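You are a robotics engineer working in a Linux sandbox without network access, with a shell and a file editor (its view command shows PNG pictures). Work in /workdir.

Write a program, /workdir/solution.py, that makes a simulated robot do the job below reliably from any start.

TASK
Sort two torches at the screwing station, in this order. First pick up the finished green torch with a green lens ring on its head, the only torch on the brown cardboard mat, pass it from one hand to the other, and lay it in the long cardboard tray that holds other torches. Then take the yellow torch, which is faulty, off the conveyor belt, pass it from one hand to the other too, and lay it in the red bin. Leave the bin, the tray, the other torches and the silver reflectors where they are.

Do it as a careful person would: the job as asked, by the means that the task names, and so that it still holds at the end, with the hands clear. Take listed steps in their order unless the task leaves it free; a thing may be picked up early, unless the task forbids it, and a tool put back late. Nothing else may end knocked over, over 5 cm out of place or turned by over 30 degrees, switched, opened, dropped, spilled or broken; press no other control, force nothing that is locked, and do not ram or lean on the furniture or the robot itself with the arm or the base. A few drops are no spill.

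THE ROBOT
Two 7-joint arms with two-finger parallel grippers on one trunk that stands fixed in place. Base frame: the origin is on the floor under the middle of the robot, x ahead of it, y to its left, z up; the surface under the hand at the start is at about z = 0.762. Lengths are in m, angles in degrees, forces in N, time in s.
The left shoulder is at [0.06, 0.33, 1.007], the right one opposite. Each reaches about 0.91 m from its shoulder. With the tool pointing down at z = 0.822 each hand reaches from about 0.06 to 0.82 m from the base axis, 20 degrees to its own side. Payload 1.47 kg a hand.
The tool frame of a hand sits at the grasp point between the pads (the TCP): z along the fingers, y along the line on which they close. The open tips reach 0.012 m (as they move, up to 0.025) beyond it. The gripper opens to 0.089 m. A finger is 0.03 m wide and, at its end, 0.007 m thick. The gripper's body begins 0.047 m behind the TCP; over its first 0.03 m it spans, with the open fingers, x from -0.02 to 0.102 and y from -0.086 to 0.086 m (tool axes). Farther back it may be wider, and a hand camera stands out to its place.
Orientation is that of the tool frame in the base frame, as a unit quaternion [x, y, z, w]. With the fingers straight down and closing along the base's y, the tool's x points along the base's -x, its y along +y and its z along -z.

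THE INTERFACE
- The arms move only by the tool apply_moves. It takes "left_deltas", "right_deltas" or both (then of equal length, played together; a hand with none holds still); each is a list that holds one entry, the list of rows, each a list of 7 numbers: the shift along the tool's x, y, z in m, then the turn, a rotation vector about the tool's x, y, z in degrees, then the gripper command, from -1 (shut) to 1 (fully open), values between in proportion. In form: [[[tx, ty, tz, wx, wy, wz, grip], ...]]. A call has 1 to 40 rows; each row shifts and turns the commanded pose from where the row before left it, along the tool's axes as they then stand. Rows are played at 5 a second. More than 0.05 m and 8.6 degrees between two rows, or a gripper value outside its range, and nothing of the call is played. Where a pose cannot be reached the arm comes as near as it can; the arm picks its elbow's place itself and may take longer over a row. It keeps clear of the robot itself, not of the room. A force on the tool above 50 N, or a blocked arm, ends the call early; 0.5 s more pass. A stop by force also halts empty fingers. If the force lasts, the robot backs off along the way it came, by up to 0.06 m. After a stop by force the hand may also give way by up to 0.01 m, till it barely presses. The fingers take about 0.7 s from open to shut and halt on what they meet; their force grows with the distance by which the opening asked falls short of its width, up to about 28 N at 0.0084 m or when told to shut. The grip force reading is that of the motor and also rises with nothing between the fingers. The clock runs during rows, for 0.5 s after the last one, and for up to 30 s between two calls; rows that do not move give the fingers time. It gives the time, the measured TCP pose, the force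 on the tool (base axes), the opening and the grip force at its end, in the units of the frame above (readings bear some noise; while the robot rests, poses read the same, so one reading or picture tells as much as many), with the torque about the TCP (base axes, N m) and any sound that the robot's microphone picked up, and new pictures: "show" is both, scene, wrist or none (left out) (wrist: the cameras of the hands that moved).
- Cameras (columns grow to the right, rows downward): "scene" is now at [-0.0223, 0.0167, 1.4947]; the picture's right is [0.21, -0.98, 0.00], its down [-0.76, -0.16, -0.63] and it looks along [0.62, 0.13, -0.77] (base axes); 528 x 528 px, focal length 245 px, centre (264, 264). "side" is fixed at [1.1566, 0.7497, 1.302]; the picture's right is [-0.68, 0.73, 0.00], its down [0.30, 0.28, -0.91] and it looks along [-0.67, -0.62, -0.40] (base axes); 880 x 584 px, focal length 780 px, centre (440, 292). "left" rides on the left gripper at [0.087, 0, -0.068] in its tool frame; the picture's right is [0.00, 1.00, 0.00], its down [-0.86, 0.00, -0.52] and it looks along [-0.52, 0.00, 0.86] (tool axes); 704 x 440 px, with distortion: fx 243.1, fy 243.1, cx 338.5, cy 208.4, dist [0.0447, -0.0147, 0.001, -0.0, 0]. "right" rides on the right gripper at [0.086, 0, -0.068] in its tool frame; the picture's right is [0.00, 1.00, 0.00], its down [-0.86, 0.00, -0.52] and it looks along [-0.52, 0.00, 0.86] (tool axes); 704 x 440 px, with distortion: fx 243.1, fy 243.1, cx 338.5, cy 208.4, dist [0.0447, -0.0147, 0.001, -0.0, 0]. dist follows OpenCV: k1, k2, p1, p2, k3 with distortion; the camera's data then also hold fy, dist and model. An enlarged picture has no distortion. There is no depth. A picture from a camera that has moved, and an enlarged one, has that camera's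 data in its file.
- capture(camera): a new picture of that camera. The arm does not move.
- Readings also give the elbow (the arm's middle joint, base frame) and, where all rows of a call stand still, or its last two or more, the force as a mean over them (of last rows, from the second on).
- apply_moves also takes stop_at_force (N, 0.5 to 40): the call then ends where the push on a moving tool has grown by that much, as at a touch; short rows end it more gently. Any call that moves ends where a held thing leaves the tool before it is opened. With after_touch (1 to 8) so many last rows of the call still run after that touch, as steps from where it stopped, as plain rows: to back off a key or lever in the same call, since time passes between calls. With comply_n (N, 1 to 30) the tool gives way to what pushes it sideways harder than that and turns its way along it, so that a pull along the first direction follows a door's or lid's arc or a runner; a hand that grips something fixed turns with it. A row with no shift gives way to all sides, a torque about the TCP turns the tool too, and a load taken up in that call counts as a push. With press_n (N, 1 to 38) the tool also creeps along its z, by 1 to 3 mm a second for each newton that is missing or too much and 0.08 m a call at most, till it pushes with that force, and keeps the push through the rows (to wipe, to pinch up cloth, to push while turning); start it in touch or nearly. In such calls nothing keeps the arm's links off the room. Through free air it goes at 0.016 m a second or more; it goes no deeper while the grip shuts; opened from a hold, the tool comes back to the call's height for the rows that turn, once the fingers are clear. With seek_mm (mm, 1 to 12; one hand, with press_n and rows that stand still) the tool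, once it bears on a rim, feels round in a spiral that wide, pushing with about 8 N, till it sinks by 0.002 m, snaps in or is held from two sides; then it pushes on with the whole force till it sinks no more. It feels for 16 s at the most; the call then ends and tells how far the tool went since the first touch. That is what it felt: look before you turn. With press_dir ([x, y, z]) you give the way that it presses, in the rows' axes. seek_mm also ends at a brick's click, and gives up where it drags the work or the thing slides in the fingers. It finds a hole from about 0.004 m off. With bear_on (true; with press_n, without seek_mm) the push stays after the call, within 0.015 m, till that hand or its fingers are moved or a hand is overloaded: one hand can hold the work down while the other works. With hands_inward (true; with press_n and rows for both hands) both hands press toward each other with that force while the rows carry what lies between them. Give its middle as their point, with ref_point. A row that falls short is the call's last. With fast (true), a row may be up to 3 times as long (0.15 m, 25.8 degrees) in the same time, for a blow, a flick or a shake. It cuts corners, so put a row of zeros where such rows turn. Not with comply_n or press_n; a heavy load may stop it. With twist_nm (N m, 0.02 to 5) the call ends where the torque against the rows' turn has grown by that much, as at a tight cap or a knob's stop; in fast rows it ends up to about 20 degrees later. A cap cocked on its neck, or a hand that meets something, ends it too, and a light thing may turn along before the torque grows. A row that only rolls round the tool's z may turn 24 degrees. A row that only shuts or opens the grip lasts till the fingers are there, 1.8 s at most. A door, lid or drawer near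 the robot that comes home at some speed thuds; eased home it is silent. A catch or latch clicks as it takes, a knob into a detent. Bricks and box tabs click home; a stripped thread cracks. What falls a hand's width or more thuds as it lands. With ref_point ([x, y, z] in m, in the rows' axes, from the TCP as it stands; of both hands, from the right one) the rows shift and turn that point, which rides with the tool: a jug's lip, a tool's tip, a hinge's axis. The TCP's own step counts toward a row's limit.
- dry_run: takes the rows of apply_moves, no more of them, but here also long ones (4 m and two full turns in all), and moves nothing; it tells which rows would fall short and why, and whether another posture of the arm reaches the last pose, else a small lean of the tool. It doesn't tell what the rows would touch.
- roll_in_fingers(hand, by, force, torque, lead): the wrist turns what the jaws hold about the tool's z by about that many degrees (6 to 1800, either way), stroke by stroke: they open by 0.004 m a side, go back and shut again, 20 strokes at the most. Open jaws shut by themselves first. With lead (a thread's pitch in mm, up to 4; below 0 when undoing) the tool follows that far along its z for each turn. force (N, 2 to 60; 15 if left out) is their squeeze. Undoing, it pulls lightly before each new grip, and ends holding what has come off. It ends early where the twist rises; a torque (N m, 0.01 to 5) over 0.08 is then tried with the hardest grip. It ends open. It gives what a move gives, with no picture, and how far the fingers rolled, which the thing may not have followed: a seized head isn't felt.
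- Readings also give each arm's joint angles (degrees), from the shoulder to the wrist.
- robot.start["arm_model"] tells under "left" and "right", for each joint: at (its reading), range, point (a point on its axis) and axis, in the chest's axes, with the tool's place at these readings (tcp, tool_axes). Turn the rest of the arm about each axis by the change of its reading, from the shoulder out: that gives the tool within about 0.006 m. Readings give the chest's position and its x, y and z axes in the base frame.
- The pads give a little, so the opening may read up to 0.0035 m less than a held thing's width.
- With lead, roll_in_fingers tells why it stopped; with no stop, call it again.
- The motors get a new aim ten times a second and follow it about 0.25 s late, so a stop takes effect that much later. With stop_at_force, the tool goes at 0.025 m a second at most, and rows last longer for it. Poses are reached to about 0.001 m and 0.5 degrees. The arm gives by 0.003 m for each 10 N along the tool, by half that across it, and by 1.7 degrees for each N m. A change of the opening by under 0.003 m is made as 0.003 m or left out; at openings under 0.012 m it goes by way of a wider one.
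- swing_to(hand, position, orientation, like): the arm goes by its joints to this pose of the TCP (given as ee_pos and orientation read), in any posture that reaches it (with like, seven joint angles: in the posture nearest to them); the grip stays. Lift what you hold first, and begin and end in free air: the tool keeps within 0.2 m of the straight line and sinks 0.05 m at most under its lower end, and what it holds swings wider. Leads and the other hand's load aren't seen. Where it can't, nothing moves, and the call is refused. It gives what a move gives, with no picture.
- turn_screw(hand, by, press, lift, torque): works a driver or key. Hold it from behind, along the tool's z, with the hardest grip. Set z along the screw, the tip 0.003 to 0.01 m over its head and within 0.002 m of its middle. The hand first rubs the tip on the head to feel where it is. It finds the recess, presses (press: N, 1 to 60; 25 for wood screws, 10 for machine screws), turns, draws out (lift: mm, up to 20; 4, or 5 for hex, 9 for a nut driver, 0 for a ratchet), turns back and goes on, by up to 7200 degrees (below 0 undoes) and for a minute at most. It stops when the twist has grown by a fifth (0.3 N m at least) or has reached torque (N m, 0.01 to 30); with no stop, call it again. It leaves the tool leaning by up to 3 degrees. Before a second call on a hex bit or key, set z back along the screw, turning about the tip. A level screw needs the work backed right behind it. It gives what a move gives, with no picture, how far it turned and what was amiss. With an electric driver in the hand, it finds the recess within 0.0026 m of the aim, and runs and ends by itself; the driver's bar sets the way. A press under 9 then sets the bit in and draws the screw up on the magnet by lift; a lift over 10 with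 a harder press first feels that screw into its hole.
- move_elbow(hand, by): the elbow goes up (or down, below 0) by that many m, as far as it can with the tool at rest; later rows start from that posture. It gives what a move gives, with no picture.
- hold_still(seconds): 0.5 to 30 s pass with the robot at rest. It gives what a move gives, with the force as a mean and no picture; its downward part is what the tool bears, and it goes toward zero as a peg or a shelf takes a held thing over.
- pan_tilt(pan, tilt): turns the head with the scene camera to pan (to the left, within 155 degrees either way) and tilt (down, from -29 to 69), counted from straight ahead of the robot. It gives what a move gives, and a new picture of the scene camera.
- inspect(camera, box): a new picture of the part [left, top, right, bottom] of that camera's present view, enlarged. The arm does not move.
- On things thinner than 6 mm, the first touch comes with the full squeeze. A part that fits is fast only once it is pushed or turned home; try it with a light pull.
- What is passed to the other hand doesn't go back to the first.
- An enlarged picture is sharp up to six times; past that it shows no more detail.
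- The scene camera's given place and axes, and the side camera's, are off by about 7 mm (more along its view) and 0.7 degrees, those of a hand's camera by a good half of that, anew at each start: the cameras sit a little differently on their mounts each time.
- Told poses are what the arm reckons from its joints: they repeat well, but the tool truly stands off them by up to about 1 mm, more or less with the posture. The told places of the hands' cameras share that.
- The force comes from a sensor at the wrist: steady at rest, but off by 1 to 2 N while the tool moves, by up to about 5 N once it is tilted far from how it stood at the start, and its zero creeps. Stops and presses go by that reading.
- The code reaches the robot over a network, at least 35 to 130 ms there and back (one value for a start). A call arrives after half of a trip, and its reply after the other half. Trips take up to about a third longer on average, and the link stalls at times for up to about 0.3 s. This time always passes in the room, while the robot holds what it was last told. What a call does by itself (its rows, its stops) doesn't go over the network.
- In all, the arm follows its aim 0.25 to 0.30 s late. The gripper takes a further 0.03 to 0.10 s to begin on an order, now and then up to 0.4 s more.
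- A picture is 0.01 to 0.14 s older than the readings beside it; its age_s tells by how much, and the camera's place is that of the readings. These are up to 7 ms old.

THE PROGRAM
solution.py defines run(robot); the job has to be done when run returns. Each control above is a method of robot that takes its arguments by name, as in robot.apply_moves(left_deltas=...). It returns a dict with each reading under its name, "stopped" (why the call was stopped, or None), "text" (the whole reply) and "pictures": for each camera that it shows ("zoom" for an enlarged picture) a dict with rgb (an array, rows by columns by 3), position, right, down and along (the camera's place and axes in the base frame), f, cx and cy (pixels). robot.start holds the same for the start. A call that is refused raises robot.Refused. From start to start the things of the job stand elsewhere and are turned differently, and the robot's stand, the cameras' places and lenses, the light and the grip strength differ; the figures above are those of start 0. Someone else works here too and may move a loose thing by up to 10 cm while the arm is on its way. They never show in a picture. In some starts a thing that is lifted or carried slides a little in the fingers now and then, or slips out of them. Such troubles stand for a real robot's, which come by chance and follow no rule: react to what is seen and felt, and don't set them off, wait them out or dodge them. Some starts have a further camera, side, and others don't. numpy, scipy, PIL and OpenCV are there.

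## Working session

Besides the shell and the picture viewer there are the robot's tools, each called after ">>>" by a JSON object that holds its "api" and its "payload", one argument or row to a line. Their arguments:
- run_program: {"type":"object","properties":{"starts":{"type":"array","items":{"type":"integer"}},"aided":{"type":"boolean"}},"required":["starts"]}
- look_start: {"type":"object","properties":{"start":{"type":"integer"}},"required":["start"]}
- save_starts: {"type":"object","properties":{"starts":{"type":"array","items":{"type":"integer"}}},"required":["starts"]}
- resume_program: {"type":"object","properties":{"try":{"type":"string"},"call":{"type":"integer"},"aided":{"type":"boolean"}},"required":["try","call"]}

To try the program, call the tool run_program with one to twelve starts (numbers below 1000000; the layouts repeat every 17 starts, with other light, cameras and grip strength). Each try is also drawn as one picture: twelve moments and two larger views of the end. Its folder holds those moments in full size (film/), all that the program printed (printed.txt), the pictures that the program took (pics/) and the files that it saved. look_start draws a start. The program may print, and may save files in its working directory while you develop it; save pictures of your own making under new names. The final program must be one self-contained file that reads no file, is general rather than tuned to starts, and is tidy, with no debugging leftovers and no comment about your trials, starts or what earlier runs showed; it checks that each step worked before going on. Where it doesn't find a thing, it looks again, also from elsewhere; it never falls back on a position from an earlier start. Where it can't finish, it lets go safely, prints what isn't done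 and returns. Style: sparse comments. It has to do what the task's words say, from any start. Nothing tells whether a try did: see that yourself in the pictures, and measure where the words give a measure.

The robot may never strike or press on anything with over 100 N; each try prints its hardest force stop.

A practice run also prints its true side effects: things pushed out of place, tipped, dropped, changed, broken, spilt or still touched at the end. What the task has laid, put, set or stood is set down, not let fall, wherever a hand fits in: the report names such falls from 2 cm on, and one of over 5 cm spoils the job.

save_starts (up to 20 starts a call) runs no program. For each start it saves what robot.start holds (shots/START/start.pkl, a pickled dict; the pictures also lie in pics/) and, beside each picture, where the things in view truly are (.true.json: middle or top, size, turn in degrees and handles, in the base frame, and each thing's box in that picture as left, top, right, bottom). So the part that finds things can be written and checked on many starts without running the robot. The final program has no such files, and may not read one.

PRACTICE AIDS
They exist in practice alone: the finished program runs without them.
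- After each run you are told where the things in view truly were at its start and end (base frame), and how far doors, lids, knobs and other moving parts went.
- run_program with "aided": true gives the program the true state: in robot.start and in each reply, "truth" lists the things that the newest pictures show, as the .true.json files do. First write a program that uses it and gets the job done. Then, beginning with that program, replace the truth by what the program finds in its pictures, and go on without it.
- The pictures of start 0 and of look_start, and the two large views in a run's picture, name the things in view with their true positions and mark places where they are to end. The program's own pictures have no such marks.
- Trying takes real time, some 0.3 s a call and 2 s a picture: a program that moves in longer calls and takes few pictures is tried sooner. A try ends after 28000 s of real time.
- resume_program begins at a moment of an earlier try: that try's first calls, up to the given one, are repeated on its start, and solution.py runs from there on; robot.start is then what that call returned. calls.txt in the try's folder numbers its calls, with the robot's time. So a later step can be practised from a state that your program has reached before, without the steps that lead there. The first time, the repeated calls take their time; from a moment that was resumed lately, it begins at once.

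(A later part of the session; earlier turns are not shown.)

```bash
cd /workdir; cat dev/p3_calib.py dev/p4_find.py
```

```text
class Fingers:
    """The dark ends of the fingers, given in the frame that `to_tool` leads from."""

    def __init__(self, opening, to_tool):
        y, tip = opening / 2, finger_root(opening) + 0.061
        end = np.vstack([block(0.0145, (y,), (tip - 0.001, tip - 0.038)),
                         block(0.016, (y + 0.002, y + 0.006), (tip,)),
                         block(0.016, (y + 0.002, y + 0.008), (tip - 0.038,))])
        self.shape = [to_tool.inverse()(end * side) for side in ([1, 1, 1], [1, -1, 1])]
        self.to_tool, self.limit = to_tool, tip - 0.032

    def contour(self, pose, view):
        points, normals = outline(self.shape, pose, view, 2.0)
        keep = self.to_tool(points)[:, 2] > self.limit
        return points[keep], normals[keep]

    def edges(self, view, lines):
        v = view.sample(view.rgb, lines).max(axis=2)
        inside, outside = (v[:, :-4] + v[:, 1:-3]) / 2, (v[:, 3:-1] + v[:, 4:]) / 2
        return np.tanh((outside - inside) / 35) * (1 - ramp(v[:, :-4], 70, 100))


def mount_error(pictures, tool, opening):
    """A hand camera's true pose relative to its told one, from where it sees its own fingers."""
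    views = [View(picture) for picture in pictures]
    fingers = Fingers(opening, tool.inverse() * views[-1].camera)
    for view in views:
        view.camera = ORIGIN
    fits = [track(fingers, ORIGIN.shifted([dx, dy, 0]), views, [0.01] * 3 + [0.05, 0.05, 0.3],
                  (0.006, 0.005, 0.003, 0.002, 0.001, 0.001))[0]
            for dx, dy in product((-0.004, 0, 0.004), repeat=2)]
    share, pose = max(((support(fingers, fit, views, 0.001)[0], fit) for fit in fits),
                      key=lambda pair: pair[0])
    return pose.inverse() if share > 0.4 and np.linalg.norm(pose.p) < 0.016 else ORIGIN


def contrast(inside, around):
    return (inside / inside.sum() - 0.7 * around / around.sum()).astype(np.float32)


def search(view, thing, z, centre, radius, count):
    """Best places (score, x, y, yaw) for a thing in the view as seen from above at height z."""
    n, m = (int(length / thing.cell) for length in (radius + thing.size, thing.size))
    x, y = np.mgrid[-n:n + 1, -n:n + 1] * thing.cell + np.reshape(centre[:2], (2, 1, 1))
    u, v = np.mgrid[-m:m + 1, -m:m + 1] * thing.cell
    pixels, depth = view.project(np.dstack([x, y, np.full_like(x, z)]))
    hidden = np.maximum(view.sample(view.hidden, pixels, 1.0), depth < 0.02)
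    plans = {colour: view.sample(getattr(view, colour), pixels) * (1 - hidden) + 0.4 * hidden
             for colour in thing.template(u, v)}
    scores = []
    for yaw in thing.yaws:
        c, s, _ = heading(yaw)
        kernels = thing.template(c * u + s * v, c * v - s * u)
        scores.append(sum(cv2.filter2D(plans[colour], -1, k) for colour, k in kernels.items()))
    best, which = np.max(scores, axis=0), np.argmax(scores, axis=0)
    best[np.hypot(x - centre[0], y - centre[1]) > radius] = -1
    places = []
    while len(places) < count and best.max() > 0.3:
        at = np.unravel_index(best.argmax(), best.shape)
        places.append((best[at], x[at], y[at], thing.yaws[which[at]]))
        best[np.hypot(x - x[at], y - y[at]) < thing.size / 4] = -1
    return places


class Box(Solid):
    """An open box standing on the bench; a torch is laid along its x."""

    cell, yaws = 0.006, np.arange(-180, 180, 5)

    def __init__(self, name, colour, half, height, corner, taper):
        a, b = half
        super().__init__([loft([(0, a - taper, b - taper, corner), (height - 0.004, a, b, corner),
                                (height, a, b, corner)], 2)], colour)
        self.name, self.half, self.height = name, np.array(half), height
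        self.size = np.hypot(a, b) + 0.03
        self.pose, self.spots = None, [0.0]

    def regions(self, u, v):
        out = np.maximum(np.abs(u) - self.half[0], np.abs(v) - self.half[1])
        return out < 0, (out > 0) & (out < 0.025)

    def fit(self, view, pose, give):
        pose, share, count = track(self, pose, [view], [give, give, 2e-4, 0.02, 0.02, 400 * give],
                                   (give, give, 0.016, 0.010, 0.006, 0.004))
        return level(*pose.p[:2], BENCH, pose.yaw), share * (count > 20)

    def find(self, view, centre, radius):
        """Look for the box, most of which has to be in view."""
        fits = []
        for score, x, y, yaw in search(view, self, BENCH + 0.03, centre, radius, 3):
            for dx, dy in np.array([(0, 0), (1, 1), (1, -1), (-1, 1), (-1, -1)]) * 0.03:
                pose, share = self.fit(view, level(x + dx, y + dy, BENCH, yaw), 0.03)
                if share > self.least_share and self.plausible(view, pose):
                    fits.append((score + share, pose))
        if fits:
            self.pose = max(fits, key=lambda pair: pair[0])[1]
        return bool(fits)

    def follow(self, view):
        """Confirm the known place; a large correction has to fit clearly better."""
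        pose, share = self.fit(view, self.pose, 0.025)
        if share < self.least_share:
            return False
        if pose.gap(self.pose)[0] < 0.008 or share > support(self, self.pose, [view])[0] + 0.15:
            self.pose = pose
        return True

    def note_content(self, view):
        pass

    def plausible(self, view, pose):
        rim = view.project(pose(outline(self.shape, pose, view)[0]))[0]
        return (view.sample(view.hidden, rim, 1.0) < 0.3).mean() > 0.6

    def holds(self, points):
        return bool((np.abs(self.pose.inverse()(points)[..., :2]) < self.half).all())

    def bears(self, torch_pose):
        """Whether a torch at this pose lies inside, down on the floor."""
        return (self.holds(torch_pose([[TAIL, 0, 0], [-TAIL, 0, 0]]))
                and torch_pose.p[2] < FLOOR + REST_HEIGHT + 0.025)

    def clearance(self, points):
        """Least distance of the points from the walls."""
        local = self.pose.inverse()(points)
        from_wall = np.abs((np.abs(local[:, :2]) - self.half).max(1) + 0.004) - 0.004
        return np.maximum(from_wall, local[:, 2] - self.height).min()


class Bin(Box):
    least_share = 0.6

    def __init__(self):
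        super().__init__("red bin", "red", (0.108, 0.0605), 0.060, 0.012, 0.010)

    def template(self, u, v):
        return {"red": contrast(*self.regions(u, v))}


class Tray(Box):
    least_share = 0.35               # where it stands on the mat, its edge does not show

    def __init__(self):
        super().__init__("tray", "warm", (0.113, 0.201), 0.067, 0.001, 0.0)
        self.stock_at = None

    def template(self, u, v):
        inside, around = self.regions(u, v)
        stock = inside & (v > 0.045)
        return {"warm": contrast(inside, around),
                "plastic": 0.6 * contrast(stock, (inside | around) & ~stock)}

    def content(self, view, pose, feature):
        """Positions along the tray, and the feature's share across it at each; nan if hidden."""
        along = np.arange(-0.18, 0.181, 0.004)
        v, u = np.meshgrid(along, np.arange(-0.085, 0.086, 0.005), indexing="ij")
        pixels = view.project(pose(np.dstack([u, v, np.full_like(u, 0.035)])))[0]
        seen = view.sample(view.hidden, pixels, 1.0) < 0.3
        count = np.where(seen.mean(1) > 0.3, seen.sum(1), np.nan)
        return along, (view.sample(feature, pixels) * seen).sum(1) / count

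    def plausible(self, view, pose):
        cardboard = self.content(view, pose, view.card)[1]
        torches = self.content(view, pose, view.plastic)[1]
        return (super().plausible(view, pose)
                and (cardboard > 0.8).mean() > 0.15 and (torches > 0.3).mean() > 0.15)

    def note_content(self, view):
        """Note where along the tray its torches begin, and its free spots, the roomiest first."""
        along, torches = self.content(view, self.pose, view.plastic)
        self.stock_at = along[torches > 0.25].min(initial=self.half[1])
        along, filled = self.content(view, self.pose, 1 - view.card)
        taken = np.r_[along[filled > 0.2], -self.half[1], self.half[1]]
        room = np.abs(along[:, None] - taken).min(1)
        self.spots = []
        while len(self.spots) < 3:
            self.spots.append(along[room.argmax()])
            room[np.abs(along - self.spots[-1]) < 0.03] = -1

    def follow(self, view):
        """From close by, only the torches in it show whether the tray has moved lengthwise."""
        if not super().follow(view):
            return False
        if self.stock_at is None:
            return True
        along, torches = self.content(view, self.pose, view.plastic)
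        nearer = (torches[along < self.stock_at - 0.025] > 0.25).sum() > 4
        farther = (torches[np.abs(along - self.stock_at - 0.015) < 0.025] < 0.25).all()
        return not (nearer or farther)


class Torch:
    """One of the two torches. `earlier` holds views that show where the other torches lie."""

    size, cell, yaws = 0.11, 0.004, np.arange(-180, 180, 10)

    def __init__(self, colour, boxes, earlier):
        self.name, self.colour, self.boxes, self.earlier = colour + " torch", colour, boxes, earlier
        self.flat, self.on_side = (Solid(torch_shape(colour == "green", side), "plastic")
                                   for side in (False, True))
        self.model, self.pose, self.handled = self.flat, None, False

    @staticmethod
    def template(u, v):
        out = np.maximum(np.abs(u) + TAIL, np.abs(v) - np.interp(u, (0.036, 0.056), (0.021, 0.028)))
        panel = (np.abs(v) < 0.013) & (u > -0.064) & (u < 0.028)
        return {"plastic": contrast((out < 0) & ~panel, (out > 0.002) & (out < 0.016))}

    def fit(self, view, model, pose):
        """Pose, and the share of the outline that fits. Once handled, it may rest on something."""
        rise, tilt = (0.012, 8) if self.handled else (0.003, 1)
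        spread = [0.002, 0.03, 0.03, 30, 1, 1] if standing(pose) else [0.03, 0.03, rise, 0.5, tilt, 15]
        pose, share, count = track(model, pose, [view], spread)
        good = count > 12 and pose.p[2] > BENCH + REST_HEIGHT - 0.012 and fill(view, pose) > 0.55
        return pose, share * good

    def guesses(self, view, centre, radius):
        """For each likely place, the ways in which the torch might lie there."""
        rest = BENCH + REST_HEIGHT
        lies = [(self.flat, 0.0, REST_PITCH)]
        if self.handled:
            lies += [(self.on_side, 0.003, 3), (self.flat, 0.035, REST_PITCH),
                     (self.flat, 0.03, 25), (self.flat, 0.03, -20)]
            for x, y in standing_places(view, centre, radius):
                yield [(self.flat, level(x, y, FLOOR - TAIL, yaw, -90)) for yaw in (-45, 0, 45, 90)]
        for _, x, y, yaw in search(view, self, rest, centre, radius, int(50 * radius)):
            ray = view.camera.p - [x, y, rest]
            yield [(model, level(*(ray * up / ray[2] + [x, y, rest]), yaw + flip, pitch))
                   for (model, up, pitch), flip in product(lies, (0, 180))]

    def find(self, view, centre, radius):
        found = []
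        for ways in self.guesses(view, centre, radius):
            fits = []
            for model, guess in ways:
                pose, share = self.fit(view, model, guess)
                aloft = np.clip(pose.p[2] - BENCH - REST_HEIGHT - 0.005, 0, 0.04)
                fits.append((share * fill(view, pose) ** 0.5 - 2 * aloft, model, pose))
            score, model, pose = max(fits, key=lambda fit: fit[0])
            if score > 0.4 and self.may_be(view, model, pose):
                found.append((score - 0.5 * np.hypot(*(pose.p[:2] - centre[:2])), model, pose))
        if found:
            self.seen_at(*max(found, key=lambda fit: fit[0])[1:])
        return bool(found)

    def follow(self, view):
        pose, share = self.fit(view, self.model, self.pose)
        if share > 0.6 and self.may_be(view, self.model, pose):
            self.seen_at(self.model, pose)
            return True
        return self.find(view, self.pose.p, 0.2 if self.handled else 0.14)

    def seen_at(self, model, pose):
        self.model, self.pose = model, pose
        if not self.handled:
            for view in self.earlier:
                view.hide(model.shape, pose, 3)

    def may_be(self, view, model, pose):
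        """A torch has its own colour on the face with the dark panel, the other one underneath."""
        if self.handled and self.place_was_taken(pose):
            return False
        if model is self.on_side or standing(pose):
            return True
        yellow = patch(view, view.yellow, pose, (0.045, 0.068), 0.014, 0.024)
        if yellow is None:
            yellow = patch(view, view.yellow, pose, (-0.08, -0.068), 0.012, 0.015)
        bare = patch(view, view.plastic, pose, (-0.035, 0.008), 0.006, 0.016)
        if yellow is None or bare is None:
            return False
        own_colour_up, panel_up = (yellow > 0.5) == (self.colour == "yellow"), bare < 0.55
        if self.handled:
            return own_colour_up == panel_up
        if not (own_colour_up and panel_up) or any(box.holds(pose.p) for box in self.boxes):
            return False
        near_last = self.pose is not None and np.linalg.norm(pose.p - self.pose.p) < 0.14
        return self.colour == "yellow" or near_last or on_cardboard(view, pose) > 0.5

    def place_was_taken(self, pose):
        """Whether another torch lay there already."""
        return any(all((patch(view, view.plastic, pose, span, 0.016, 0.0) or 0) > least
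                       for span, least in (((0.058, 0.078), 0.4), ((TAIL, 0.04), 0.25)))
                   for view in self.earlier)


def standing_places(view, centre, radius):
    """The places where a torch that fell head first would best fit the view, standing on it."""
    grid = np.mgrid[-radius:radius:0.005, -radius:radius:0.005, :1].reshape(3, -1).T
    grid += [*centre[:2], BENCH]

    def covered(rings):
        points = [r * heading(a) + z * UP for r, z in rings for a in range(0, 360, 45)]
        return view.sample(view.plastic, view.project(grid[:, None] + points)[0]).mean(1)

    score = (covered([(0.022, 0.01), (0.012, 0.07), (0.012, 0.165)])
             - covered([(0.04, 0.005), (0.032, 0.12), (0.03, 0.175)]))
    for _ in range(3):
        best = grid[score.argmax()]
        if score.max() > 0.25:
            yield best[:2]
        score[np.linalg.norm(grid - best, axis=1) < 0.03] = -1


def patch(view, feature, pose, span, half_width, height):
    """Mean of a feature over a patch on a torch's upper face, None where that is hidden."""
    points = list(product(np.linspace(*span, 6), np.linspace(-half_width, half_width, 5), [height]))
    pixels = view.project(pose(points))[0]
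    seen = view.sample(view.hidden, pixels, 1.0) < 0.3
    return view.sample(feature, pixels)[seen].mean() if seen.sum() > 5 else None


def fill(view, pose):
    """How far both the head and the tail of a torch at this pose have a torch's colour."""
    head = patch(view, view.plastic, pose, (0.045, 0.075), 0.012, 0.022)
    tail = patch(view, view.plastic, pose, (-0.08, -0.067), 0.017, 0.012)
    return min(0.8 if head is None else head + 0.15, 1.0 if tail is None else tail + 0.4, 1.0)


def on_cardboard(view, pose):
    """Share of cardboard in what lies around a torch, the bin aside."""
    points = list(product(np.linspace(-0.1, 0.1, 15), (-0.06, -0.045, 0.045, 0.06), [-0.02]))
    pixels = view.project(pose(points))[0]
    counts = (1 - view.sample(view.red, pixels)) * (1 - view.sample(view.hidden, pixels, 1.0))
    return view.sample(view.card, pixels) @ counts / max(counts.sum(), 5)
```

```bash
cd /workdir; cat dev/p5_arms.py
```

```text
class Unfinished(Exception):
    pass


class Slipped(Exception):
    pass


class Hand:
    def __init__(self, arms, name):
        self.arms, self.name = arms, name
        self.side = 1 if name == "left" else -1
        start = arms.robot.start
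        self.shoulder = np.add(start["chest position"], start["arm_model"][name]["point"][1])
        self.home = downward([0.42, 0.22 * self.side, 1.06], 0, 12)
        self.opening = MAX_OPENING
        self.camera_error = ORIGIN
        self.torch = None
        self.load = None             # pose of the held torch in the tool frame

    def reading(self, key):
        return self.arms.state[f"{self.name}_{key}"]

    @property
    def pose(self):
        rotation = Rotation.from_quat(self.reading("orientation"))
        return Pose(self.reading("ee_pos"), rotation.as_matrix())

    @property
    def width(self):
        return self.reading("grip_width")

    @property
    def holding(self):
        return 0.022 < self.width < 0.064

    def overstretch(self, pose):
        """How far the pose lies beyond the arm's comfortable reach."""
        z = pose.R[:, 2]
        span = self.shoulder - (pose.p - 0.247 * z)
        return max(np.hypot(span @ z, np.linalg.norm(np.cross(span, z)) - 0.076) - 0.625, 0.0)

    def row(self, shift=(0, 0, 0), rotation=(0, 0, 0)):
        return [float(v) for v in (*shift, *rotation, min(2 * self.opening / MAX_OPENING - 1, 1))]

    def rows(self, path, step):
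        rows, here = [], self.pose
        for target in path:
            distance, angle = here.gap(target)
            n = int(max(distance / step, angle / 8.0)) + 1
            shift, spin = np.split(here.offset_to(target) / n, 2)
            for _ in range(n):
                rows.append(self.row(shift, np.degrees(spin)))
                shift = Rotation.from_rotvec(-spin).apply(shift)
            here = target
        return rows

    def route(self, target):
        """Way to a pose over the bench that passes above the things on it."""
        here = self.pose
        if np.hypot(*(target.p - here.p)[:2]) < 0.025 and here.gap(target)[1] < 12:
            return [target]
        start, end = raised(here), raised(target)
        if abs(here.yaw - target.yaw) > 120 or start.p[0] - end.p[0] > 0.2:
            return [start, downward((start.p + 3 * end.p) / 4), end, target]
        return [start, end, target]

    def lookout(self, point, height=0.97):
        """Pose from which the camera sees a place on the bench well."""
        stances = ((0.06, 22), (0.02, 12), (-0.03, 0), (-0.1, -15),
                   (0.1, 30), (0.16, 40), (0.25, 50), (0.35, 55))
        poses = [downward([point[0] - back, point[1], height], 0, lean) for back, lean in stances]
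        return min(poses, key=lambda pose: self.overstretch(pose) + max(0.31 - pose.p[0], 0))


def raised(pose):
    return pose.shifted(UP * max(TRAVEL_HEIGHT - pose.p[2], 0))


class Arms:
    def __init__(self, robot):
        self.robot, self.state = robot, robot.start
        self.hands = self.left, self.right = Hand(self, "left"), Hand(self, "right")

    def other(self, hand):
        return self.left if hand is self.right else self.right

    def nearer(self, point):
        return self.left if point[1] > 0 else self.right

    def play(self, rows, **options):
        """Play rows for one or both hands; returns why they were stopped, if they were."""
        n = max(map(len, rows.values()))
        rows = {hand: own + [hand.row()] * (n - len(own)) for hand, own in rows.items()}
        for i in range(0, n, 40):
            deltas = {hand.name + "_deltas": [own[i:i + 40]] for hand, own in rows.items()}
            self.state = self.robot.apply_moves(**deltas, **options)
            if self.state["stopped"]:
                break
        return self.state["stopped"]

    def check_loads(self, wait=0.0):
        if wait:
            self.state = self.robot.hold_still(seconds=wait)
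        for hand in self.hands:
            if hand.torch and not hand.holding:
                raise Slipped(hand)

    def go(self, paths, step=0.04):
        for _ in range(2):
            stopped = self.play({hand: hand.rows(path, step) for hand, path in paths.items()})
            self.check_loads(1.0 if stopped else 0.0)
            gaps = {hand: hand.pose.gap(path[-1]) for hand, path in paths.items()}
            paths = {hand: paths[hand] if stopped else paths[hand][-1:]
                     for hand, (distance, angle) in gaps.items() if distance > 0.012 or angle > 5}
            if not paths:
                return
            if stopped and ("force" in stopped or "block" in stopped):
                break
        raise Unfinished(f"the {next(iter(paths)).name} hand was held up on its way")

    def travel(self, hand, target):
        other = self.other(hand)
        if (other.pose.p[1] - target.p[1]) * other.side < 0.19:
            aside = target.p[1] + 0.24 * other.side - other.home.p[1]
            self.go({other: other.route(other.home.shifted([0, aside, 0]))})
        self.go({hand: hand.route(target)})
        _, y, z = hand.reading("elbow")
        if y * hand.side < 0.2 and z < 1.15:
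            self.lift_elbow(hand)

    def lift_elbow(self, hand):
        self.state = self.robot.move_elbow(hand=hand.name, by=0.2)

    def rise(self, hand):
        if hand.pose.p[2] < TRAVEL_HEIGHT - 0.005:
            self.go({hand: [raised(hand.pose)]}, 0.025)

    def go_home(self, *hands):
        """Hands that point at each other back off first."""
        self.go({hand: hand.route(hand.home) if hand.pose.R[2, 2] < -0.3
                 else [hand.pose.nudged([0, 0, -0.1, 0, 0, 0]), hand.home] for hand in hands})

    def feel(self, hand, target, force):
        """Move slowly toward the target; tells whether the hand met something."""
        stopped = self.play({hand: hand.rows([target], 0.005)}, stop_at_force=force)
        self.check_loads(0.5 if stopped else 0.0)
        return bool(stopped)

    def grip(self, hand, opening):
        hand.opening = opening
        self.play({hand: [hand.row()]})

    def picture(self, camera):
        return self.robot.capture(camera=camera)["pictures"][camera]

    def look(self, hand, past_load=True):
        view = View(self.picture(hand.name))
        view.camera = view.camera * hand.camera_error
        view.hide(gripper_shape(hand.width, 0.002), hand.pose)
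        if hand.torch and past_load:
            view.hide(hand.torch.model.shape, hand.pose * hand.load, 8)
        return view

    def prepare(self):
        """Turn both cameras outward, and measure how they sit on their mounts."""
        first = {hand: self.picture(hand.name) for hand in self.hands}
        paths = {hand: [hand.home] for hand in self.hands}
        for hand in self.hands:
            if abs(hand.pose.yaw) > 120:
                paths[hand].insert(0, downward(hand.home.p, -90 * hand.side))
        self.go(paths)
        for hand in self.hands:
            pictures = first[hand], self.picture(hand.name)
            hand.camera_error = mount_error(pictures, hand.pose, hand.width)
```

```bash
cd /workdir; cat dev/p6_job.py
```

```text
def held_pose(along, depth, tilt, ahead):
    """A torch in the tool frame, gripped `along` its length, head on the camera's side or not."""
    R = turn([0, 1, 0], -tilt) @ np.diag([ahead, -ahead, -1.0])
    return Pose([0, 0, depth] - R[:, 0] * along, R)


def hold_of(load):
    """The arguments of held_pose that give this load."""
    ahead = 1.0 if load.R[1, 1] < 0 else -1.0
    x, _, z = load.R[:, 0]
    tilt = np.clip(np.degrees(np.arctan2(ahead * z, ahead * x)), -75, 75)
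    along = -load.p[0] / (ahead * np.cos(np.radians(tilt)))
    return along, load.p[2] + along * z, tilt, ahead


def room_for(torch, grasp):
    fingers = grasp(np.vstack(gripper_shape(GRASP_OPENING)[:6]))
    return min(box.clearance(fingers) for box in torch.boxes)


def plan_grasp(hand, torch, places):
    """Cost and tool pose for taking the torch by its sides, as upright as the reach allows."""
    outward = bearing(torch.pose.p - hand.shoulder)
    if standing(torch.pose):
        x, y, z = torch.pose([TAIL_GRIPS[0], 0, 0])
        pose = downward([x, y, z], wrap(bearing(torch.pose.R[:, 2]), 90), -STANDING_LEAN)
        return 1000 * hand.overstretch(pose), pose.nudged([0, 0, -PAD, 0, 0, 0])
    options = []
    for (rank, along), flip, lean in product(enumerate(places), (0, 180), range(0, 61, 5)):
        pose = downward(torch.pose([along, 0, 0]), torch.pose.yaw + flip, lean)
        lowest = FLOOR + PAD * np.cos(np.radians(lean)) + 0.015 * np.sin(np.radians(lean))
        pose = pose.shifted(UP * max(lowest - pose.p[2], 0) - PAD * pose.R[:, 2])
        cost = (rank + lean / 20 + flip / 180 + abs(pose.yaw - hand.pose.yaw) / 200
                + max(abs(pose.yaw - outward / 2) - 95, 0) / 5
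                + 500 * max(0.004 - room_for(torch, pose), 0)
                + 1000 * max(hand.overstretch(pose), hand.overstretch(raised(pose))))
        options.append((cost, pose))
    return min(options, key=lambda option: option[0])


def plan_take(giver):
    """Tool pose that takes the offered torch from the far side, beside the giver's fingers."""
    held = giver.pose * giver.load
    along, _, _, ahead = hold_of(giver.load)
    along = max(along + 0.045, MIDDLE_GRIPS[0]) if along < -0.024 else along - 0.047
    R = frame(held.R[:, 2], held.R[:, 0] * ahead)
    return Pose(held([along, 0, 0]) - PAD * R[:, 2], R)


def plan_lay(hand, place, spot=0.0):
    """Tool pose at which the held torch rests along the x of a place, `spot` along its y."""
    x, y, _ = place([0, spot, 0])
    options = [level(x, y, FLOOR + REST_HEIGHT, place.yaw + flip, REST_PITCH)
               * hand.load.inverse() for flip in (0, 180)]
    outward = bearing(place.p - hand.shoulder)
    return min(options, key=lambda pose: abs(pose.yaw - outward / 2))


class Job:
    def __init__(self, robot):
        self.arms = Arms(robot)
        self.boxes = self.tray, self.bin = Tray(), Bin()
        self.earlier = []
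        self.green = Torch("green", self.boxes, self.earlier)
        self.yellow = Torch("yellow", self.boxes, self.earlier)
        self.todo = [(self.green, self.tray), (self.yellow, self.bin)]
        self.free_place = None       # where the green torch lay

    def locate(self, thing, hand):
        """Look for a thing all over the bench, and again from other places."""
        places = [(0.5, 0.0), (0.45, 0.3 * hand.side), (0.75, 0.1), (0.75, -0.1),
                  (0.45, -0.15 * hand.side)]
        if thing.pose is not None:
            places.insert(0, thing.pose.p)
        for place in [None] + places:
            if place is not None:
                self.arms.travel(hand, hand.lookout(place, 1.05))
            if (thing.find(View(self.arms.picture("scene")), *WORK_AREA)
                    or thing.find(self.arms.look(hand), *WORK_AREA)):
                return
        raise Unfinished(f"the {thing.name} was not found")

    def recover(self, torch, hand):
        """Look around the place where a torch was lost, from several sides."""
        lost = torch.pose.p
        for offset in ((0, 0), (0.15, 0), (0, 0.15), (0, -0.15), (-0.1, 0)):
            self.arms.travel(hand, hand.lookout(lost[:2] + offset, 1.08))
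            if torch.find(self.arms.look(hand), lost, 0.35):
                return
        raise Unfinished(f"the {torch.name} was not found again")

    def survey(self):
        arms = self.arms
        self.earlier += [arms.look(hand) for hand in arms.hands]
        arms.prepare()
        scene = View(arms.picture("scene"))
        for box, hand in zip(self.boxes, arms.hands):
            if not box.find(scene, *WORK_AREA):
                self.locate(box, hand)
            hand = arms.nearer(box.pose.p)
            view = arms.look(hand)
            if not box.follow(view):
                arms.travel(hand, hand.lookout(box.pose.p, 1.05))
                view = arms.look(hand)
                box.follow(view)
            box.note_content(view)
            self.earlier.append(view)

    def still_there(self, hand, torch, tolerance):
        """Look at the torch, or for it; tells whether it lies where it was thought to."""
        before, view = torch.pose, self.arms.look(hand)
        if not torch.follow(view):
            (self.recover if torch.handled else self.locate)(torch, hand)
            return False
        return before.gap(torch.pose)[0] < tolerance

    def look_over(self, hand, torch):
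        """Bring the open hand to where it sees the whole torch."""
        self.arms.rise(hand)
        hand.opening = MAX_OPENING
        for _ in range(4):
            self.arms.travel(hand, hand.lookout(torch.pose.p, 1.03 if torch.handled else 0.97))
            if self.still_there(hand, torch, 0.06):
                return
        raise Unfinished(f"the {torch.name} was not seen clearly")

    def pick(self, hand, torch, places):
        """One attempt, with a look at each stage of the way down; tells whether it worked."""
        arms = self.arms
        cost, grasp = plan_grasp(hand, torch, places)
        if cost > 30:
            raise Unfinished(f"the {torch.name} lies out of reach")
        hand.opening = GRASP_OPENING
        above = 0.1 if standing(torch.pose) else 0.07
        arms.travel(hand, grasp.shifted(UP * above))
        if not self.still_there(hand, torch, 0.015):
            return False
        grasp = plan_grasp(hand, torch, places)[1]
        arms.travel(hand, grasp.shifted(UP * (above - 0.01)))
        if arms.feel(hand, grasp, 5) and hand.pose.p[2] > grasp.p[2] + 0.006:
            if room_for(torch, grasp) < 0.004:
                self.draw_clear(hand, torch, grasp)
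            else:
                places.append(places.pop(0))
            return False
        pose, share = torch.fit(arms.look(hand), torch.model, torch.pose)
        if share < 0.4 or pose.gap(torch.pose)[0] > 0.012:
            return False
        arms.grip(hand, 0.0)
        torch.handled = True
        if not hand.holding:
            arms.grip(hand, GRASP_OPENING)
            return False
        self.free_place = self.free_place or torch.pose
        torch.model = torch.on_side if hand.width < 0.038 else torch.flat
        hand.torch, hand.load = torch, hand.pose.inverse() * torch.pose
        if standing(torch.pose):
            hand.load = held_pose(TAIL_GRIPS[0], PAD, 90 - STANDING_LEAN, 1)
            arms.go({hand: [hand.pose.shifted(UP * 0.12)]})
            self.set_down(hand)
            return False
        arms.rise(hand)
        return True

    def draw_clear(self, hand, torch, grasp):
        """Draw a torch away from the wall that it lies against, with shut fingers on its back."""
        arms = self.arms
        body = torch.pose(block(0.08, (-0.02, 0.02), (0.0,)))
        away = max((side * grasp.R[:, 1] for side in (1, -1)),
                   key=lambda way: min(box.clearance(body + 0.003 * way) for box in self.boxes))
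        top = downward(torch.pose([-0.015, 0, 0]), grasp.yaw)
        arms.rise(hand)
        hand.opening = 0.0
        arms.travel(hand, top.shifted(UP * 0.09))
        torch.handled = True
        if arms.feel(hand, top.shifted(UP * 0.02), 5):
            arms.play({hand: hand.rows([hand.pose.shifted(0.035 * away)], 0.005)}, press_n=6)

    def measure_hold(self, hand, *watchers):
        """Find how the torch lies in the fingers now; it can slide along them and swing."""
        views = [self.arms.look(other, past_load=False) for other in (hand, *watchers)]
        along, depth, tilt, ahead = hold_of(hand.load)

        def fit(slide, droop):
            grip = ORIGIN.shifted([-along - slide, 0, 0])
            model = Solid([grip(piece) for piece in hand.torch.model.shape], "plastic")
            guess = hand.pose * held_pose(0, (depth + PAD) / 2, tilt + droop, ahead)
            pose = track(model, guess, views, [0.02, 0.001, 0.004, 0.5, 15, 0.5])[0]
            share, count = support(model, pose, views, 0.004)
            hold = hold_of(hand.pose.inverse() * pose * grip)
            between_pads = TAIL - 0.01 < hold[0] < 0.05 and -0.012 < hold[1] < 0.036
            return between_pads * share * min(count / 60, 1), hold

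        share, hold = fit(0, 0)
        if share < 0.8:
            changes = product((-0.025, 0, 0.025), (-20, 0, 20, 40))
            best = max((fit(*change) for change in changes), key=lambda pair: pair[0])
            if best[0] > share + 0.1:
                share, hold = best
        before = support(hand.torch.model, hand.pose * hand.load, views, 0.004)[0]
        if share > np.clip(before + 0.1, 0.5, 0.75):
            hand.load = held_pose(*hold)
        else:
            self.arms.check_loads(0.5)

    def hand_over(self, giver, taker):
        """The giver lets go only when the taker's fingers have closed on the torch's body."""
        arms, torch = self.arms, giver.torch
        lean = np.clip(hold_of(giver.load)[2] / 2, 0, 25)
        x, y = np.clip(self.free_place.p[:2], [0.44, -0.1], [0.5, 0.1])
        offer = sideways([x, y, OFFER_HEIGHT], taker.side, lean)
        waiting = sideways(offer.p + [0.04, 0.18 * taker.side, 0], giver.side, lean)
        taker.opening = TAKE_OPENING
        arms.go({giver: giver.route(downward(offer.p)) + [offer], taker: [taker.home, waiting]})
        self.measure_hold(giver, taker)
        for _ in range(4):
            take = plan_take(giver)
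            arms.go({taker: [take.nudged([0, 0, -back, 0, 0, 0]) for back in (0.12, 0.055)]})
            self.measure_hold(giver, taker)
            before, take = take, plan_take(giver)
            if before.gap(take)[0] > 0.012:
                continue
            if arms.feel(taker, take, 5) and taker.pose.gap(take)[0] > 0.006:
                continue
            arms.grip(taker, 0.0)
            if taker.holding and taker.width < 0.048:
                other_face_up = giver.pose * giver.load.nudged([0, 0, 0, np.pi, 0, 0])
                taker.torch, taker.load = torch, taker.pose.inverse() * other_face_up
                giver.torch = None
                arms.grip(giver, TAKE_OPENING)
                arms.check_loads()
                return
            arms.grip(taker, TAKE_OPENING)
        raise Unfinished(f"the {torch.name} could not be passed to the {taker.name} hand")

    def hover(self, hand, box, spot, height):
        """Hold the torch over its spot; tells whether box and torch are as they were thought."""
        target = plan_lay(hand, box.pose, spot)
        self.arms.travel(hand, target.shifted(UP * height))
        self.measure_hold(hand)
        if not box.follow(self.arms.look(hand)):
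            self.arms.go_home(hand)
            self.locate(box, hand)
            return False
        return target.gap(plan_lay(hand, box.pose, spot))[0] < 0.02

    def lay(self, hand, box):
        """Lower the torch till it touches, and let go only if that is at the floor's height."""
        arms, misses = self.arms, 0
        for _ in range(5):
            spot = box.spots[misses % len(box.spots)]
            if not (self.hover(hand, box, spot, 0.15) and self.hover(hand, box, spot, 0.11)):
                continue
            target = plan_lay(hand, box.pose, spot)
            arms.go({hand: [target.shifted(UP * 0.08)]})
            touched = arms.feel(hand, target.shifted(UP * -0.035), 3)
            if touched and hand.pose.p[2] < target.p[2] + 0.014 + 0.003 * misses:
                self.let_go(hand)
                return True
            misses += 1
        return False

    def set_down(self, hand):
        """Lay the held torch where the green one was."""
        target = plan_lay(hand, self.free_place)
        self.arms.travel(hand, target.shifted(UP * 0.1))
        self.arms.feel(hand, target.shifted(UP * -0.035), 3)
        self.let_go(hand)

    def let_go(self, hand):
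        hand.torch.seen_at(hand.torch.model, hand.pose * hand.load)
        hand.torch = None
        self.arms.grip(hand, hand.width + 0.012)
        self.arms.rise(hand)

    def choose_giver(self, torch, box, places):
        """The hand away from the box, unless the other one gets at the torch far better."""
        taker = self.arms.nearer(box.pose.p)
        return min(self.arms.hands,
                   key=lambda hand: plan_grasp(hand, torch, places)[0] + 10 * (hand is taker))

    def sort(self, torch, box):
        arms = self.arms
        tail_grips, middle_grips = list(TAIL_GRIPS), list(MIDDLE_GRIPS)
        self.locate(torch, arms.other(arms.nearer(box.pose.p)))
        taker, laid = None, False
        for _ in range(14):
            hand = taker or self.choose_giver(torch, box, tail_grips)
            try:
                self.look_over(hand, torch)
                if laid and box.bears(torch.pose):
                    self.earlier.append(arms.look(hand))
                    arms.go_home(hand)
                    return
                laid = False
                if taker is None and hand is not self.choose_giver(torch, box, tail_grips):
                    arms.go_home(hand)
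                    continue
                if not self.pick(hand, torch, middle_grips if taker else tail_grips):
                    continue
                if taker is None:
                    self.hand_over(hand, arms.other(hand))
                    taker = arms.other(hand)
                    arms.go_home(hand)
                laid = self.lay(taker, box)
                if not laid:
                    self.set_down(taker)
            except Slipped as slip:
                self.after_slip(slip.args[0])
        raise Unfinished(f"the {torch.name} could not be got into the {box.name}")

    def after_slip(self, hand):
        print(f"The {hand.torch.name} slipped out of the {hand.name} hand; looking for it.")
        lost = hand.pose * hand.load
        hand.torch.pose = level(*lost.p[:2], BENCH + REST_HEIGHT, lost.yaw, REST_PITCH)
        hand.torch = None
        self.arms.go_home(*self.arms.hands)
        for hand in self.arms.hands:
            self.arms.lift_elbow(hand)

    def give_up(self):
        """Set down what is held, and clear the hands."""
        arms = self.arms
        for hand in sorted(arms.hands, key=lambda hand: hand.torch is not None):
            if hand.torch and hand.holding:
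                self.set_down(hand)
            hand.torch = None
            arms.go_home(hand)


def run(robot):
    job = Job(robot)
    try:
        job.survey()
        while job.todo:
            job.sort(*job.todo[0])
            job.todo.pop(0)
    except (Unfinished, robot.Refused) as trouble:
        print(f"Stopped: {trouble}.")
        try:
            job.give_up()
        except (Unfinished, Slipped, robot.Refused):
            print("The hands could not be cleared.")
    for torch, box in job.todo:
        print(f"Not done: the {torch.name} is not laid in the {box.name}.")
```

```bash
cd /workdir; cat dev/wrap.py dev/scen.py dev/faults.py; cat dev/common.py dev/t_b.py dev/t_d.py; ls runs | tail -20
```

```text
import pickle as _pk, traceback as _tb
_LOG, _TXT = [], []
_NAMES = {'green torch': 'green-ringed torch', 'yellow torch': 'unscrewed torch', 'tray': 'cardboard tray', 'red bin': 'reject bin'}
_TRUE = {}
def _say(*a, loud=False):
    line = ' '.join(str(x) for x in a); _TXT.append(line)
    if loud: print(line)
np.set_printoptions(precision=3, suppress=True, linewidth=200)
class _Proxy:
    def __init__(s, r): s.r = r; s.start = r.start; s.Refused = r.Refused; s.st = r.start; s.n = 0; s.note(r.start)
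    def note(s, r):
        for x in (r.get('truth') or [])[::-1]:
            if 'centre' in x and x['name'] in _NAMES.values():
                old = _TRUE.get(x['name'])
                if old and x['name'] in ('cardboard tray', 'reject bin') and np.linalg.norm(np.subtract(old['centre'], x['centre'])) > 0.004:
                    _say('  TRUTH moved', x['name'], old['centre'], old['yaw'], x['centre'], x['yaw'], loud=True)
                _TRUE[x['name']] = x
    def __getattr__(s, name):
        def call(**kw):
            r = getattr(s.r, name)(**kw); s.n += 1; s.note(r)
            if name == 'capture':
                c = kw['camera']; pic = dict(r['pictures'][c])
                _LOG.append(dict(tag='/'.join(f.name for f in _tb.extract_stack()[-6:-2] if f.name not in ('look', 'inner')), cam=c, pic=pic, truth=r.get('truth'), st={k: v for k, v in s.st.items() if k not in ('pictures', 'truth')},
                                 load={h.name: h.torch and (h.load.p, h.load.R) for h in _JOB[0].arms.hands}, fix={h.name: (h.camera_error.p, h.camera_error.R) for h in _JOB[0].arms.hands},
                                 poses={t.name: t.pose and (t.pose.p, t.pose.R) for t in (_JOB[0].green, _JOB[0].yellow, *_JOB[0].boxes)}))
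                _say(f'#{s.n} pic {len(_LOG) - 1}', c, _LOG[-1]['tag'])
            else:
                s.st = r
                for h in ('left', 'right'):
                    if h + '_deltas' in kw or name != 'apply_moves':
                        q = r[h + '_joint angles']
                        _say(f"#{s.n} t={r['time']:.1f}", name if name != 'apply_moves' else len(kw[h + '_deltas'][0]), h[0], np.array(r[h + '_ee_pos']), np.round(q).astype(int), 'w', r[h + '_grip_width'], 'F', r[h + '_contact_force'], r['stopped'] or '')
                        if q[5] < 3 or r[h + '_elbow'][2] < 1.03: _say('  POSTURE', s.n, h, np.round(q), r[h + '_elbow'], loud=True)
                if r['stopped'] and 'stop_at_force' not in kw: _say('  STOP', s.n, r['stopped'], loud=True)
                if 'sound' in r['text'].lower(): _say('  SOUND', s.n, [l for l in r['text'].splitlines() if 'sound' in l.lower()], loud=True)
            return r
        return call
def _err(name, pose):
    x = _TRUE.get(_NAMES[name])
    if pose is None: return 'None'
    return f"{pose.p} yaw {pose.yaw:.0f}" + (f" err {np.round((pose.p - x['centre']) * 1000)[:3 if 'torch' in name else 2]} {wrap(pose.yaw - x['yaw'] - 90, 180):.1f}" if x else '')
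def _spy(cls, name, after):
    f = getattr(cls, name)
    def inner(*a, **k):
        r = f(*a, **k); after(r, *a); return r
    setattr(cls, name, inner)
_JOB = []
_spy(Job, '__init__', lambda r, s, *a: _JOB.append(s))
for _c in (Box, Torch):
    for _m in ('find', 'follow'):
        _spy(_c, _m, lambda r, s, v, *a, m=_m: _say('   ', m, s.name, r, _err(s.name, s.pose), s.pose and "share %.2f %d" % support(getattr(s, 'model', s), s.pose, [v], 0.004), loud=(not r) or (m == 'find' and len(a) and a[1] < 0.5)))
_spy(Job, 'measure_hold', lambda r, s, h, *a: _say('    hold', h.name, np.array(hold_of(h.load)) * [1000, 1000, 1, 1], _err(h.torch.name, h.pose * h.load)))
_spy(Job, 'draw_clear', lambda r, *a: _say('    draw_clear', loud=True))
_spy(Job, 'set_down', lambda r, *a: _say('    set_down', loud=True))
_run = run
def run(robot):
    p = _Proxy(robot)
    try:
        _run(p)
    finally:
        print('calls', p.n, 'pics', len(_LOG), 't', p.st['time'])
        _pk.dump(_LOG, open('log.pkl', 'wb')); open('log.txt', 'w').write('\n'.join(_TXT))
def _D(torch, stack, frac, nth=0, no=()): return dict(kind='drop', torch=torch, stack=stack, frac=frac, nth=nth, no=no)
def _S(torch, at, by, box=0, nth=0, stack=()): return dict(kind='shift', torch=torch, at=at, by=by, box=box, nth=nth, stack=stack)
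def _M(torch, by): return dict(kind='premove', torch=torch, by=by)
_SCEN = {
 0: [_D('green', ('pick', 'rise'), 0.6), _D('yellow', ('pick', 'rise'), 0.6)],
 2: [_D('green', ('hand_over', 'go'), 0.6), _D('yellow', ('hand_over', 'go'), 0.35)],
 3: [_D('green', ('hand_over', 'go'), 0.9, 1), _D('yellow', ('hand_over', 'go'), 0.9, 1)],
 4: [_D('green', ('sort', 'go_home'), 0.5), _D('yellow', ('sort', 'go_home'), 0.5)],
 5: [_D('green', ('hover', 'travel'), 0.7), _D('yellow', ('hover', 'travel'), 0.7)],
 6: [_D('green', ('lay', 'feel'), 0.2), _D('yellow', ('lay', 'feel'), 0.2)],
}


_FAULTS = []
def _stack(): return [f.name for f in _tb.extract_stack()]
class _Faulty(_Proxy):
    def __getattr__(s, name):
        base = _Proxy.__getattr__(s, name)
        if name != 'apply_moves': return base
        def call(**kw):
            st = _stack()
            for f in _FAULTS:
                if f['kind'] != 'drop' or f.get('done') or not _JOB: continue
                holder = [h for h in _JOB[-1].arms.hands if h.torch and h.torch.colour == f['torch']]
                if not holder or not all(n in st for n in f['stack']) or any(n in st for n in f.get('no', ())): continue
                f['nth'] = f.get('nth', 0) - 1
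                if f['nth'] >= 0: continue
                f['done'] = True
                h = holder[0]; keys = [k for k in kw if k.endswith('_deltas')]
                n = max(1, int(len(kw[keys[0]][0]) * f['frac']))
                base(**{k: ([v[0][:n]] if k in keys else v) for k, v in kw.items()})
                _say('  FAULT drop', f['torch'], f['stack'], h.name, h.pose.p, loud=True)
                base(**{h.name + '_deltas': [[[0] * 6 + [0.5]]]})
                r = dict(base(**{h.name + '_deltas': [[[0] * 6 + [-1]]]}))
                r['stopped'] = 'the held thing left the tool'
                return r
            return base(**kw)
        return call
def _hook(cls, name):
    g = getattr(cls, name)
    def shift(job, at):
        for f in _FAULTS:
            if f['kind'] == 'shift' and f['at'] == at and not f.get('done') and job.todo[0][0].colour == f['torch'] and all(n in _stack() for n in f.get('stack', ())):
                f['nth'] = f.get('nth', 0) - 1
                if f['nth'] >= 0: continue
                f['done'] = True
                t = job.todo[0][f.get('box', 0)]; dx, dy, da = f['by']
                t.pose = Pose(t.pose.p + [dx, dy, 0], turn(UP, da) @ t.pose.R)
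                _say('  FAULT shift', f['torch'], f['at'], f['by'], f['box'], loud=True)
    def inner(job, *a, **k):
        shift(job, name); r = g(job, *a, **k); shift(job, 'after ' + name); return r
    setattr(cls, name, inner)
for _n in ('look_over', 'pick', 'still_there', 'lay', 'hover'): _hook(Job, _n)
def _premove(p, f):
    job = Job(p); job.survey(); arms = job.arms
    torch = job.green if f['torch'] == 'green' else job.yellow
    hand = arms.left if f['torch'] == 'yellow' else arms.right
    job.locate(torch, hand); job.look_over(hand, torch)
    assert job.pick(hand, torch, [-0.01])
    dx, dy, da = f['by']
    target = Pose(torch.pose.p + [dx, dy, 0], turn(UP, da) @ torch.pose.R) * hand.load.inverse()
    arms.travel(hand, target.shifted(UP * 0.05)); arms.feel(hand, target.shifted(UP * -0.02), 3); job.let_go(hand); arms.go_home(hand)
    p.start = dict(p.start, **{k: v for k, v in arms.state.items() if k != 'pictures'})
    _JOB.clear()
def run(robot):
    global _FAULTS
    key = tuple(np.round(robot.start['left_ee_pos'], 2)) + tuple(np.round(robot.start['right_ee_pos'], 2))
    s = min(_PRINTS, key=lambda s: np.abs(np.subtract(_PRINTS[s], key)).sum())
    _FAULTS = _SCEN.get(s, [])
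    p = _Faulty(robot)
    try:
        for f in _FAULTS:
            if f['kind'] == 'premove': _premove(p, f)
        _run(p)
    finally:
        print('scenario', s, 'unused', [f['kind'] + f['torch'] for f in _FAULTS if not f.get('done') and f['kind'] != 'premove'], 'calls', p.n, 'pics', len(_LOG), 't', p.st['time'])
        _pk.dump(_LOG, open('log.pkl', 'wb')); open('log.txt', 'w').write('\n'.join(_TXT))
import pickle,glob,sys,time,json,os
exec('\n'.join(open(f'/workdir/dev/{n}.py').read() for n in ('p1_geom','p2_vision','p3_calib','p4_find','p5_arms','p6_job')))
from mont import mont
np.set_printoptions(precision=1,suppress=True,linewidth=170)
def tool(st,h): return Pose(st[h+'_ee_pos'],Rotation.from_quat(st[h+'_orientation']).as_matrix())
def mk(pic,st,h,fix=None):
    v=View(pic)
    if fix is not None: v.camera=v.camera*fix
    if h in('left','right'): v.hide(gripper_shape(st[h+'_grip_width'],0.002),tool(st,h))
    return v
def th(T,n):
    for x in T:
        if x['name']==n and 'centre' in x: return x
    for x in T:
        if n in x['name'] and 'top' in x: return dict(x,centre=x['top'])
def draw(v,items):
    im=v.rgb.astype(np.uint8).copy(); im[v.hidden>0.3]=im[v.hidden>0.3]//2+[0,0,90]
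    for model,pose in items:
        pts,nr,off,found,lim=match_edges(model,pose,v,0.0025)
        for p,f in zip(v.project(pose(pts))[0],found): cv2.circle(im,tuple(np.round(p).astype(int)),1,(255,255,255) if f else (255,0,255),-1)
    return im
def load(run): return pickle.load(open(glob.glob(f'/workdir/runs/{run}/log.pkl')[-1],'rb'))
def lview(e):
    h=e['cam']; return mk(e['pic'],e['st'],h,Pose(*e['fix'][h]) if h in e['fix'] else None)
def held(e):
    for h,l in e['load'].items():
        if l: return h,tool(e['st'],h)*Pose(*l)
    return None,None
from common import *
run=sys.argv[1]; idx=[int(a) for a in sys.argv[2].split(',')]; name=sys.argv[3] if len(sys.argv)>3 else 'green torch'
L=load(run); ims=[]
for i in idx:
    e=L[i]; v=lview(e); h,p=held(e)
    items=[]
    nxt=L[min(i+1,len(L)-1)]
    if p is None and nxt['poses'][name]: p=Pose(*nxt['poses'][name])
    if p is not None: items.append((Solid(torch_shape(name[0]=='g'),'plastic'),p))
    im=draw(v,items); cv2.putText(im,f"{i} {e['cam']} {e['tag'][-25:]}",(5,18),0,0.55,(255,255,0),2); ims.append(im)
    t=th(e['truth'] or [],'green-ringed torch' if name[0]=='g' else 'unscrewed torch'); print(i,e['cam'],e['tag'],t and {k:t[k] for k in t if k not in('box',)})
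mont(ims,3,'/workdir/v/m.png') if False else None
W=max(i.shape[1] for i in ims);H=max(i.shape[0] for i in ims);n=2 if len(ims)<=4 else 3
out=np.zeros((H*((len(ims)+n-1)//n),W*n,3),np.uint8)
for k,im in enumerate(ims): out[k//n*H:k//n*H+im.shape[0],k%n*W:k%n*W+im.shape[1]]=im
s=min(1,1600/out.shape[1]); cv2.imwrite('/workdir/v/m.png',cv2.resize(out,None,fx=s,fy=s,interpolation=cv2.INTER_AREA)[...,::-1])
from common import *
import time
# replay the search for a dropped torch on a logged picture
def replay(run,i,colour,radius=0.2):
    L=load(run); e=L[i]; earlier=[lview(x) for x in L if (x['tag'].endswith('survey') or x is L[0] or x is L[1]) and x['cam']!='scene']
    name=colour+' torch'
    T=Torch(colour,[],earlier); G=Torch('green',[],earlier)
    for X in (G,T):
        first=[x['poses'][X.name] for x in L if x['poses'][X.name]]
        for p in first[:3]: X.seen_at(X.flat,Pose(*p))
    T.handled=True; T.pose=Pose(*e['poses'][name]); v=lview(e); t=time.time()
    r=T.find(v,T.pose.p,radius)
    print(run,i,r,np.round(T.pose.p,3).tolist(),'standing' if standing(T.pose) else T.pose.yaw, round(time.time()-t,1),'s',th(e['truth'],'green-ringed torch' if colour=='green' else 'unscrewed torch'))
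    return draw(v,[(T.model,T.pose)])
ims=[replay('009_start3',13,'green'),replay('009_start3',15,'green',0.35),replay('009_start3',40,'yellow',0.35),replay('009_start2',11,'green'),replay('009_start5',31,'yellow'),replay('009_start3',42,'yellow',0.35)]
mont(ims,'/workdir/v/m.png',3,520)
007_start16
007_start9
008_start123456
008_start20011
008_start31415
008_start44444
008_start57001
008_start68213
008_start79999
008_start90210
009_start0
009_start2
009_start3
009_start4
009_start5
009_start6
010_start5
011_start2
011_start3
011_start5
```

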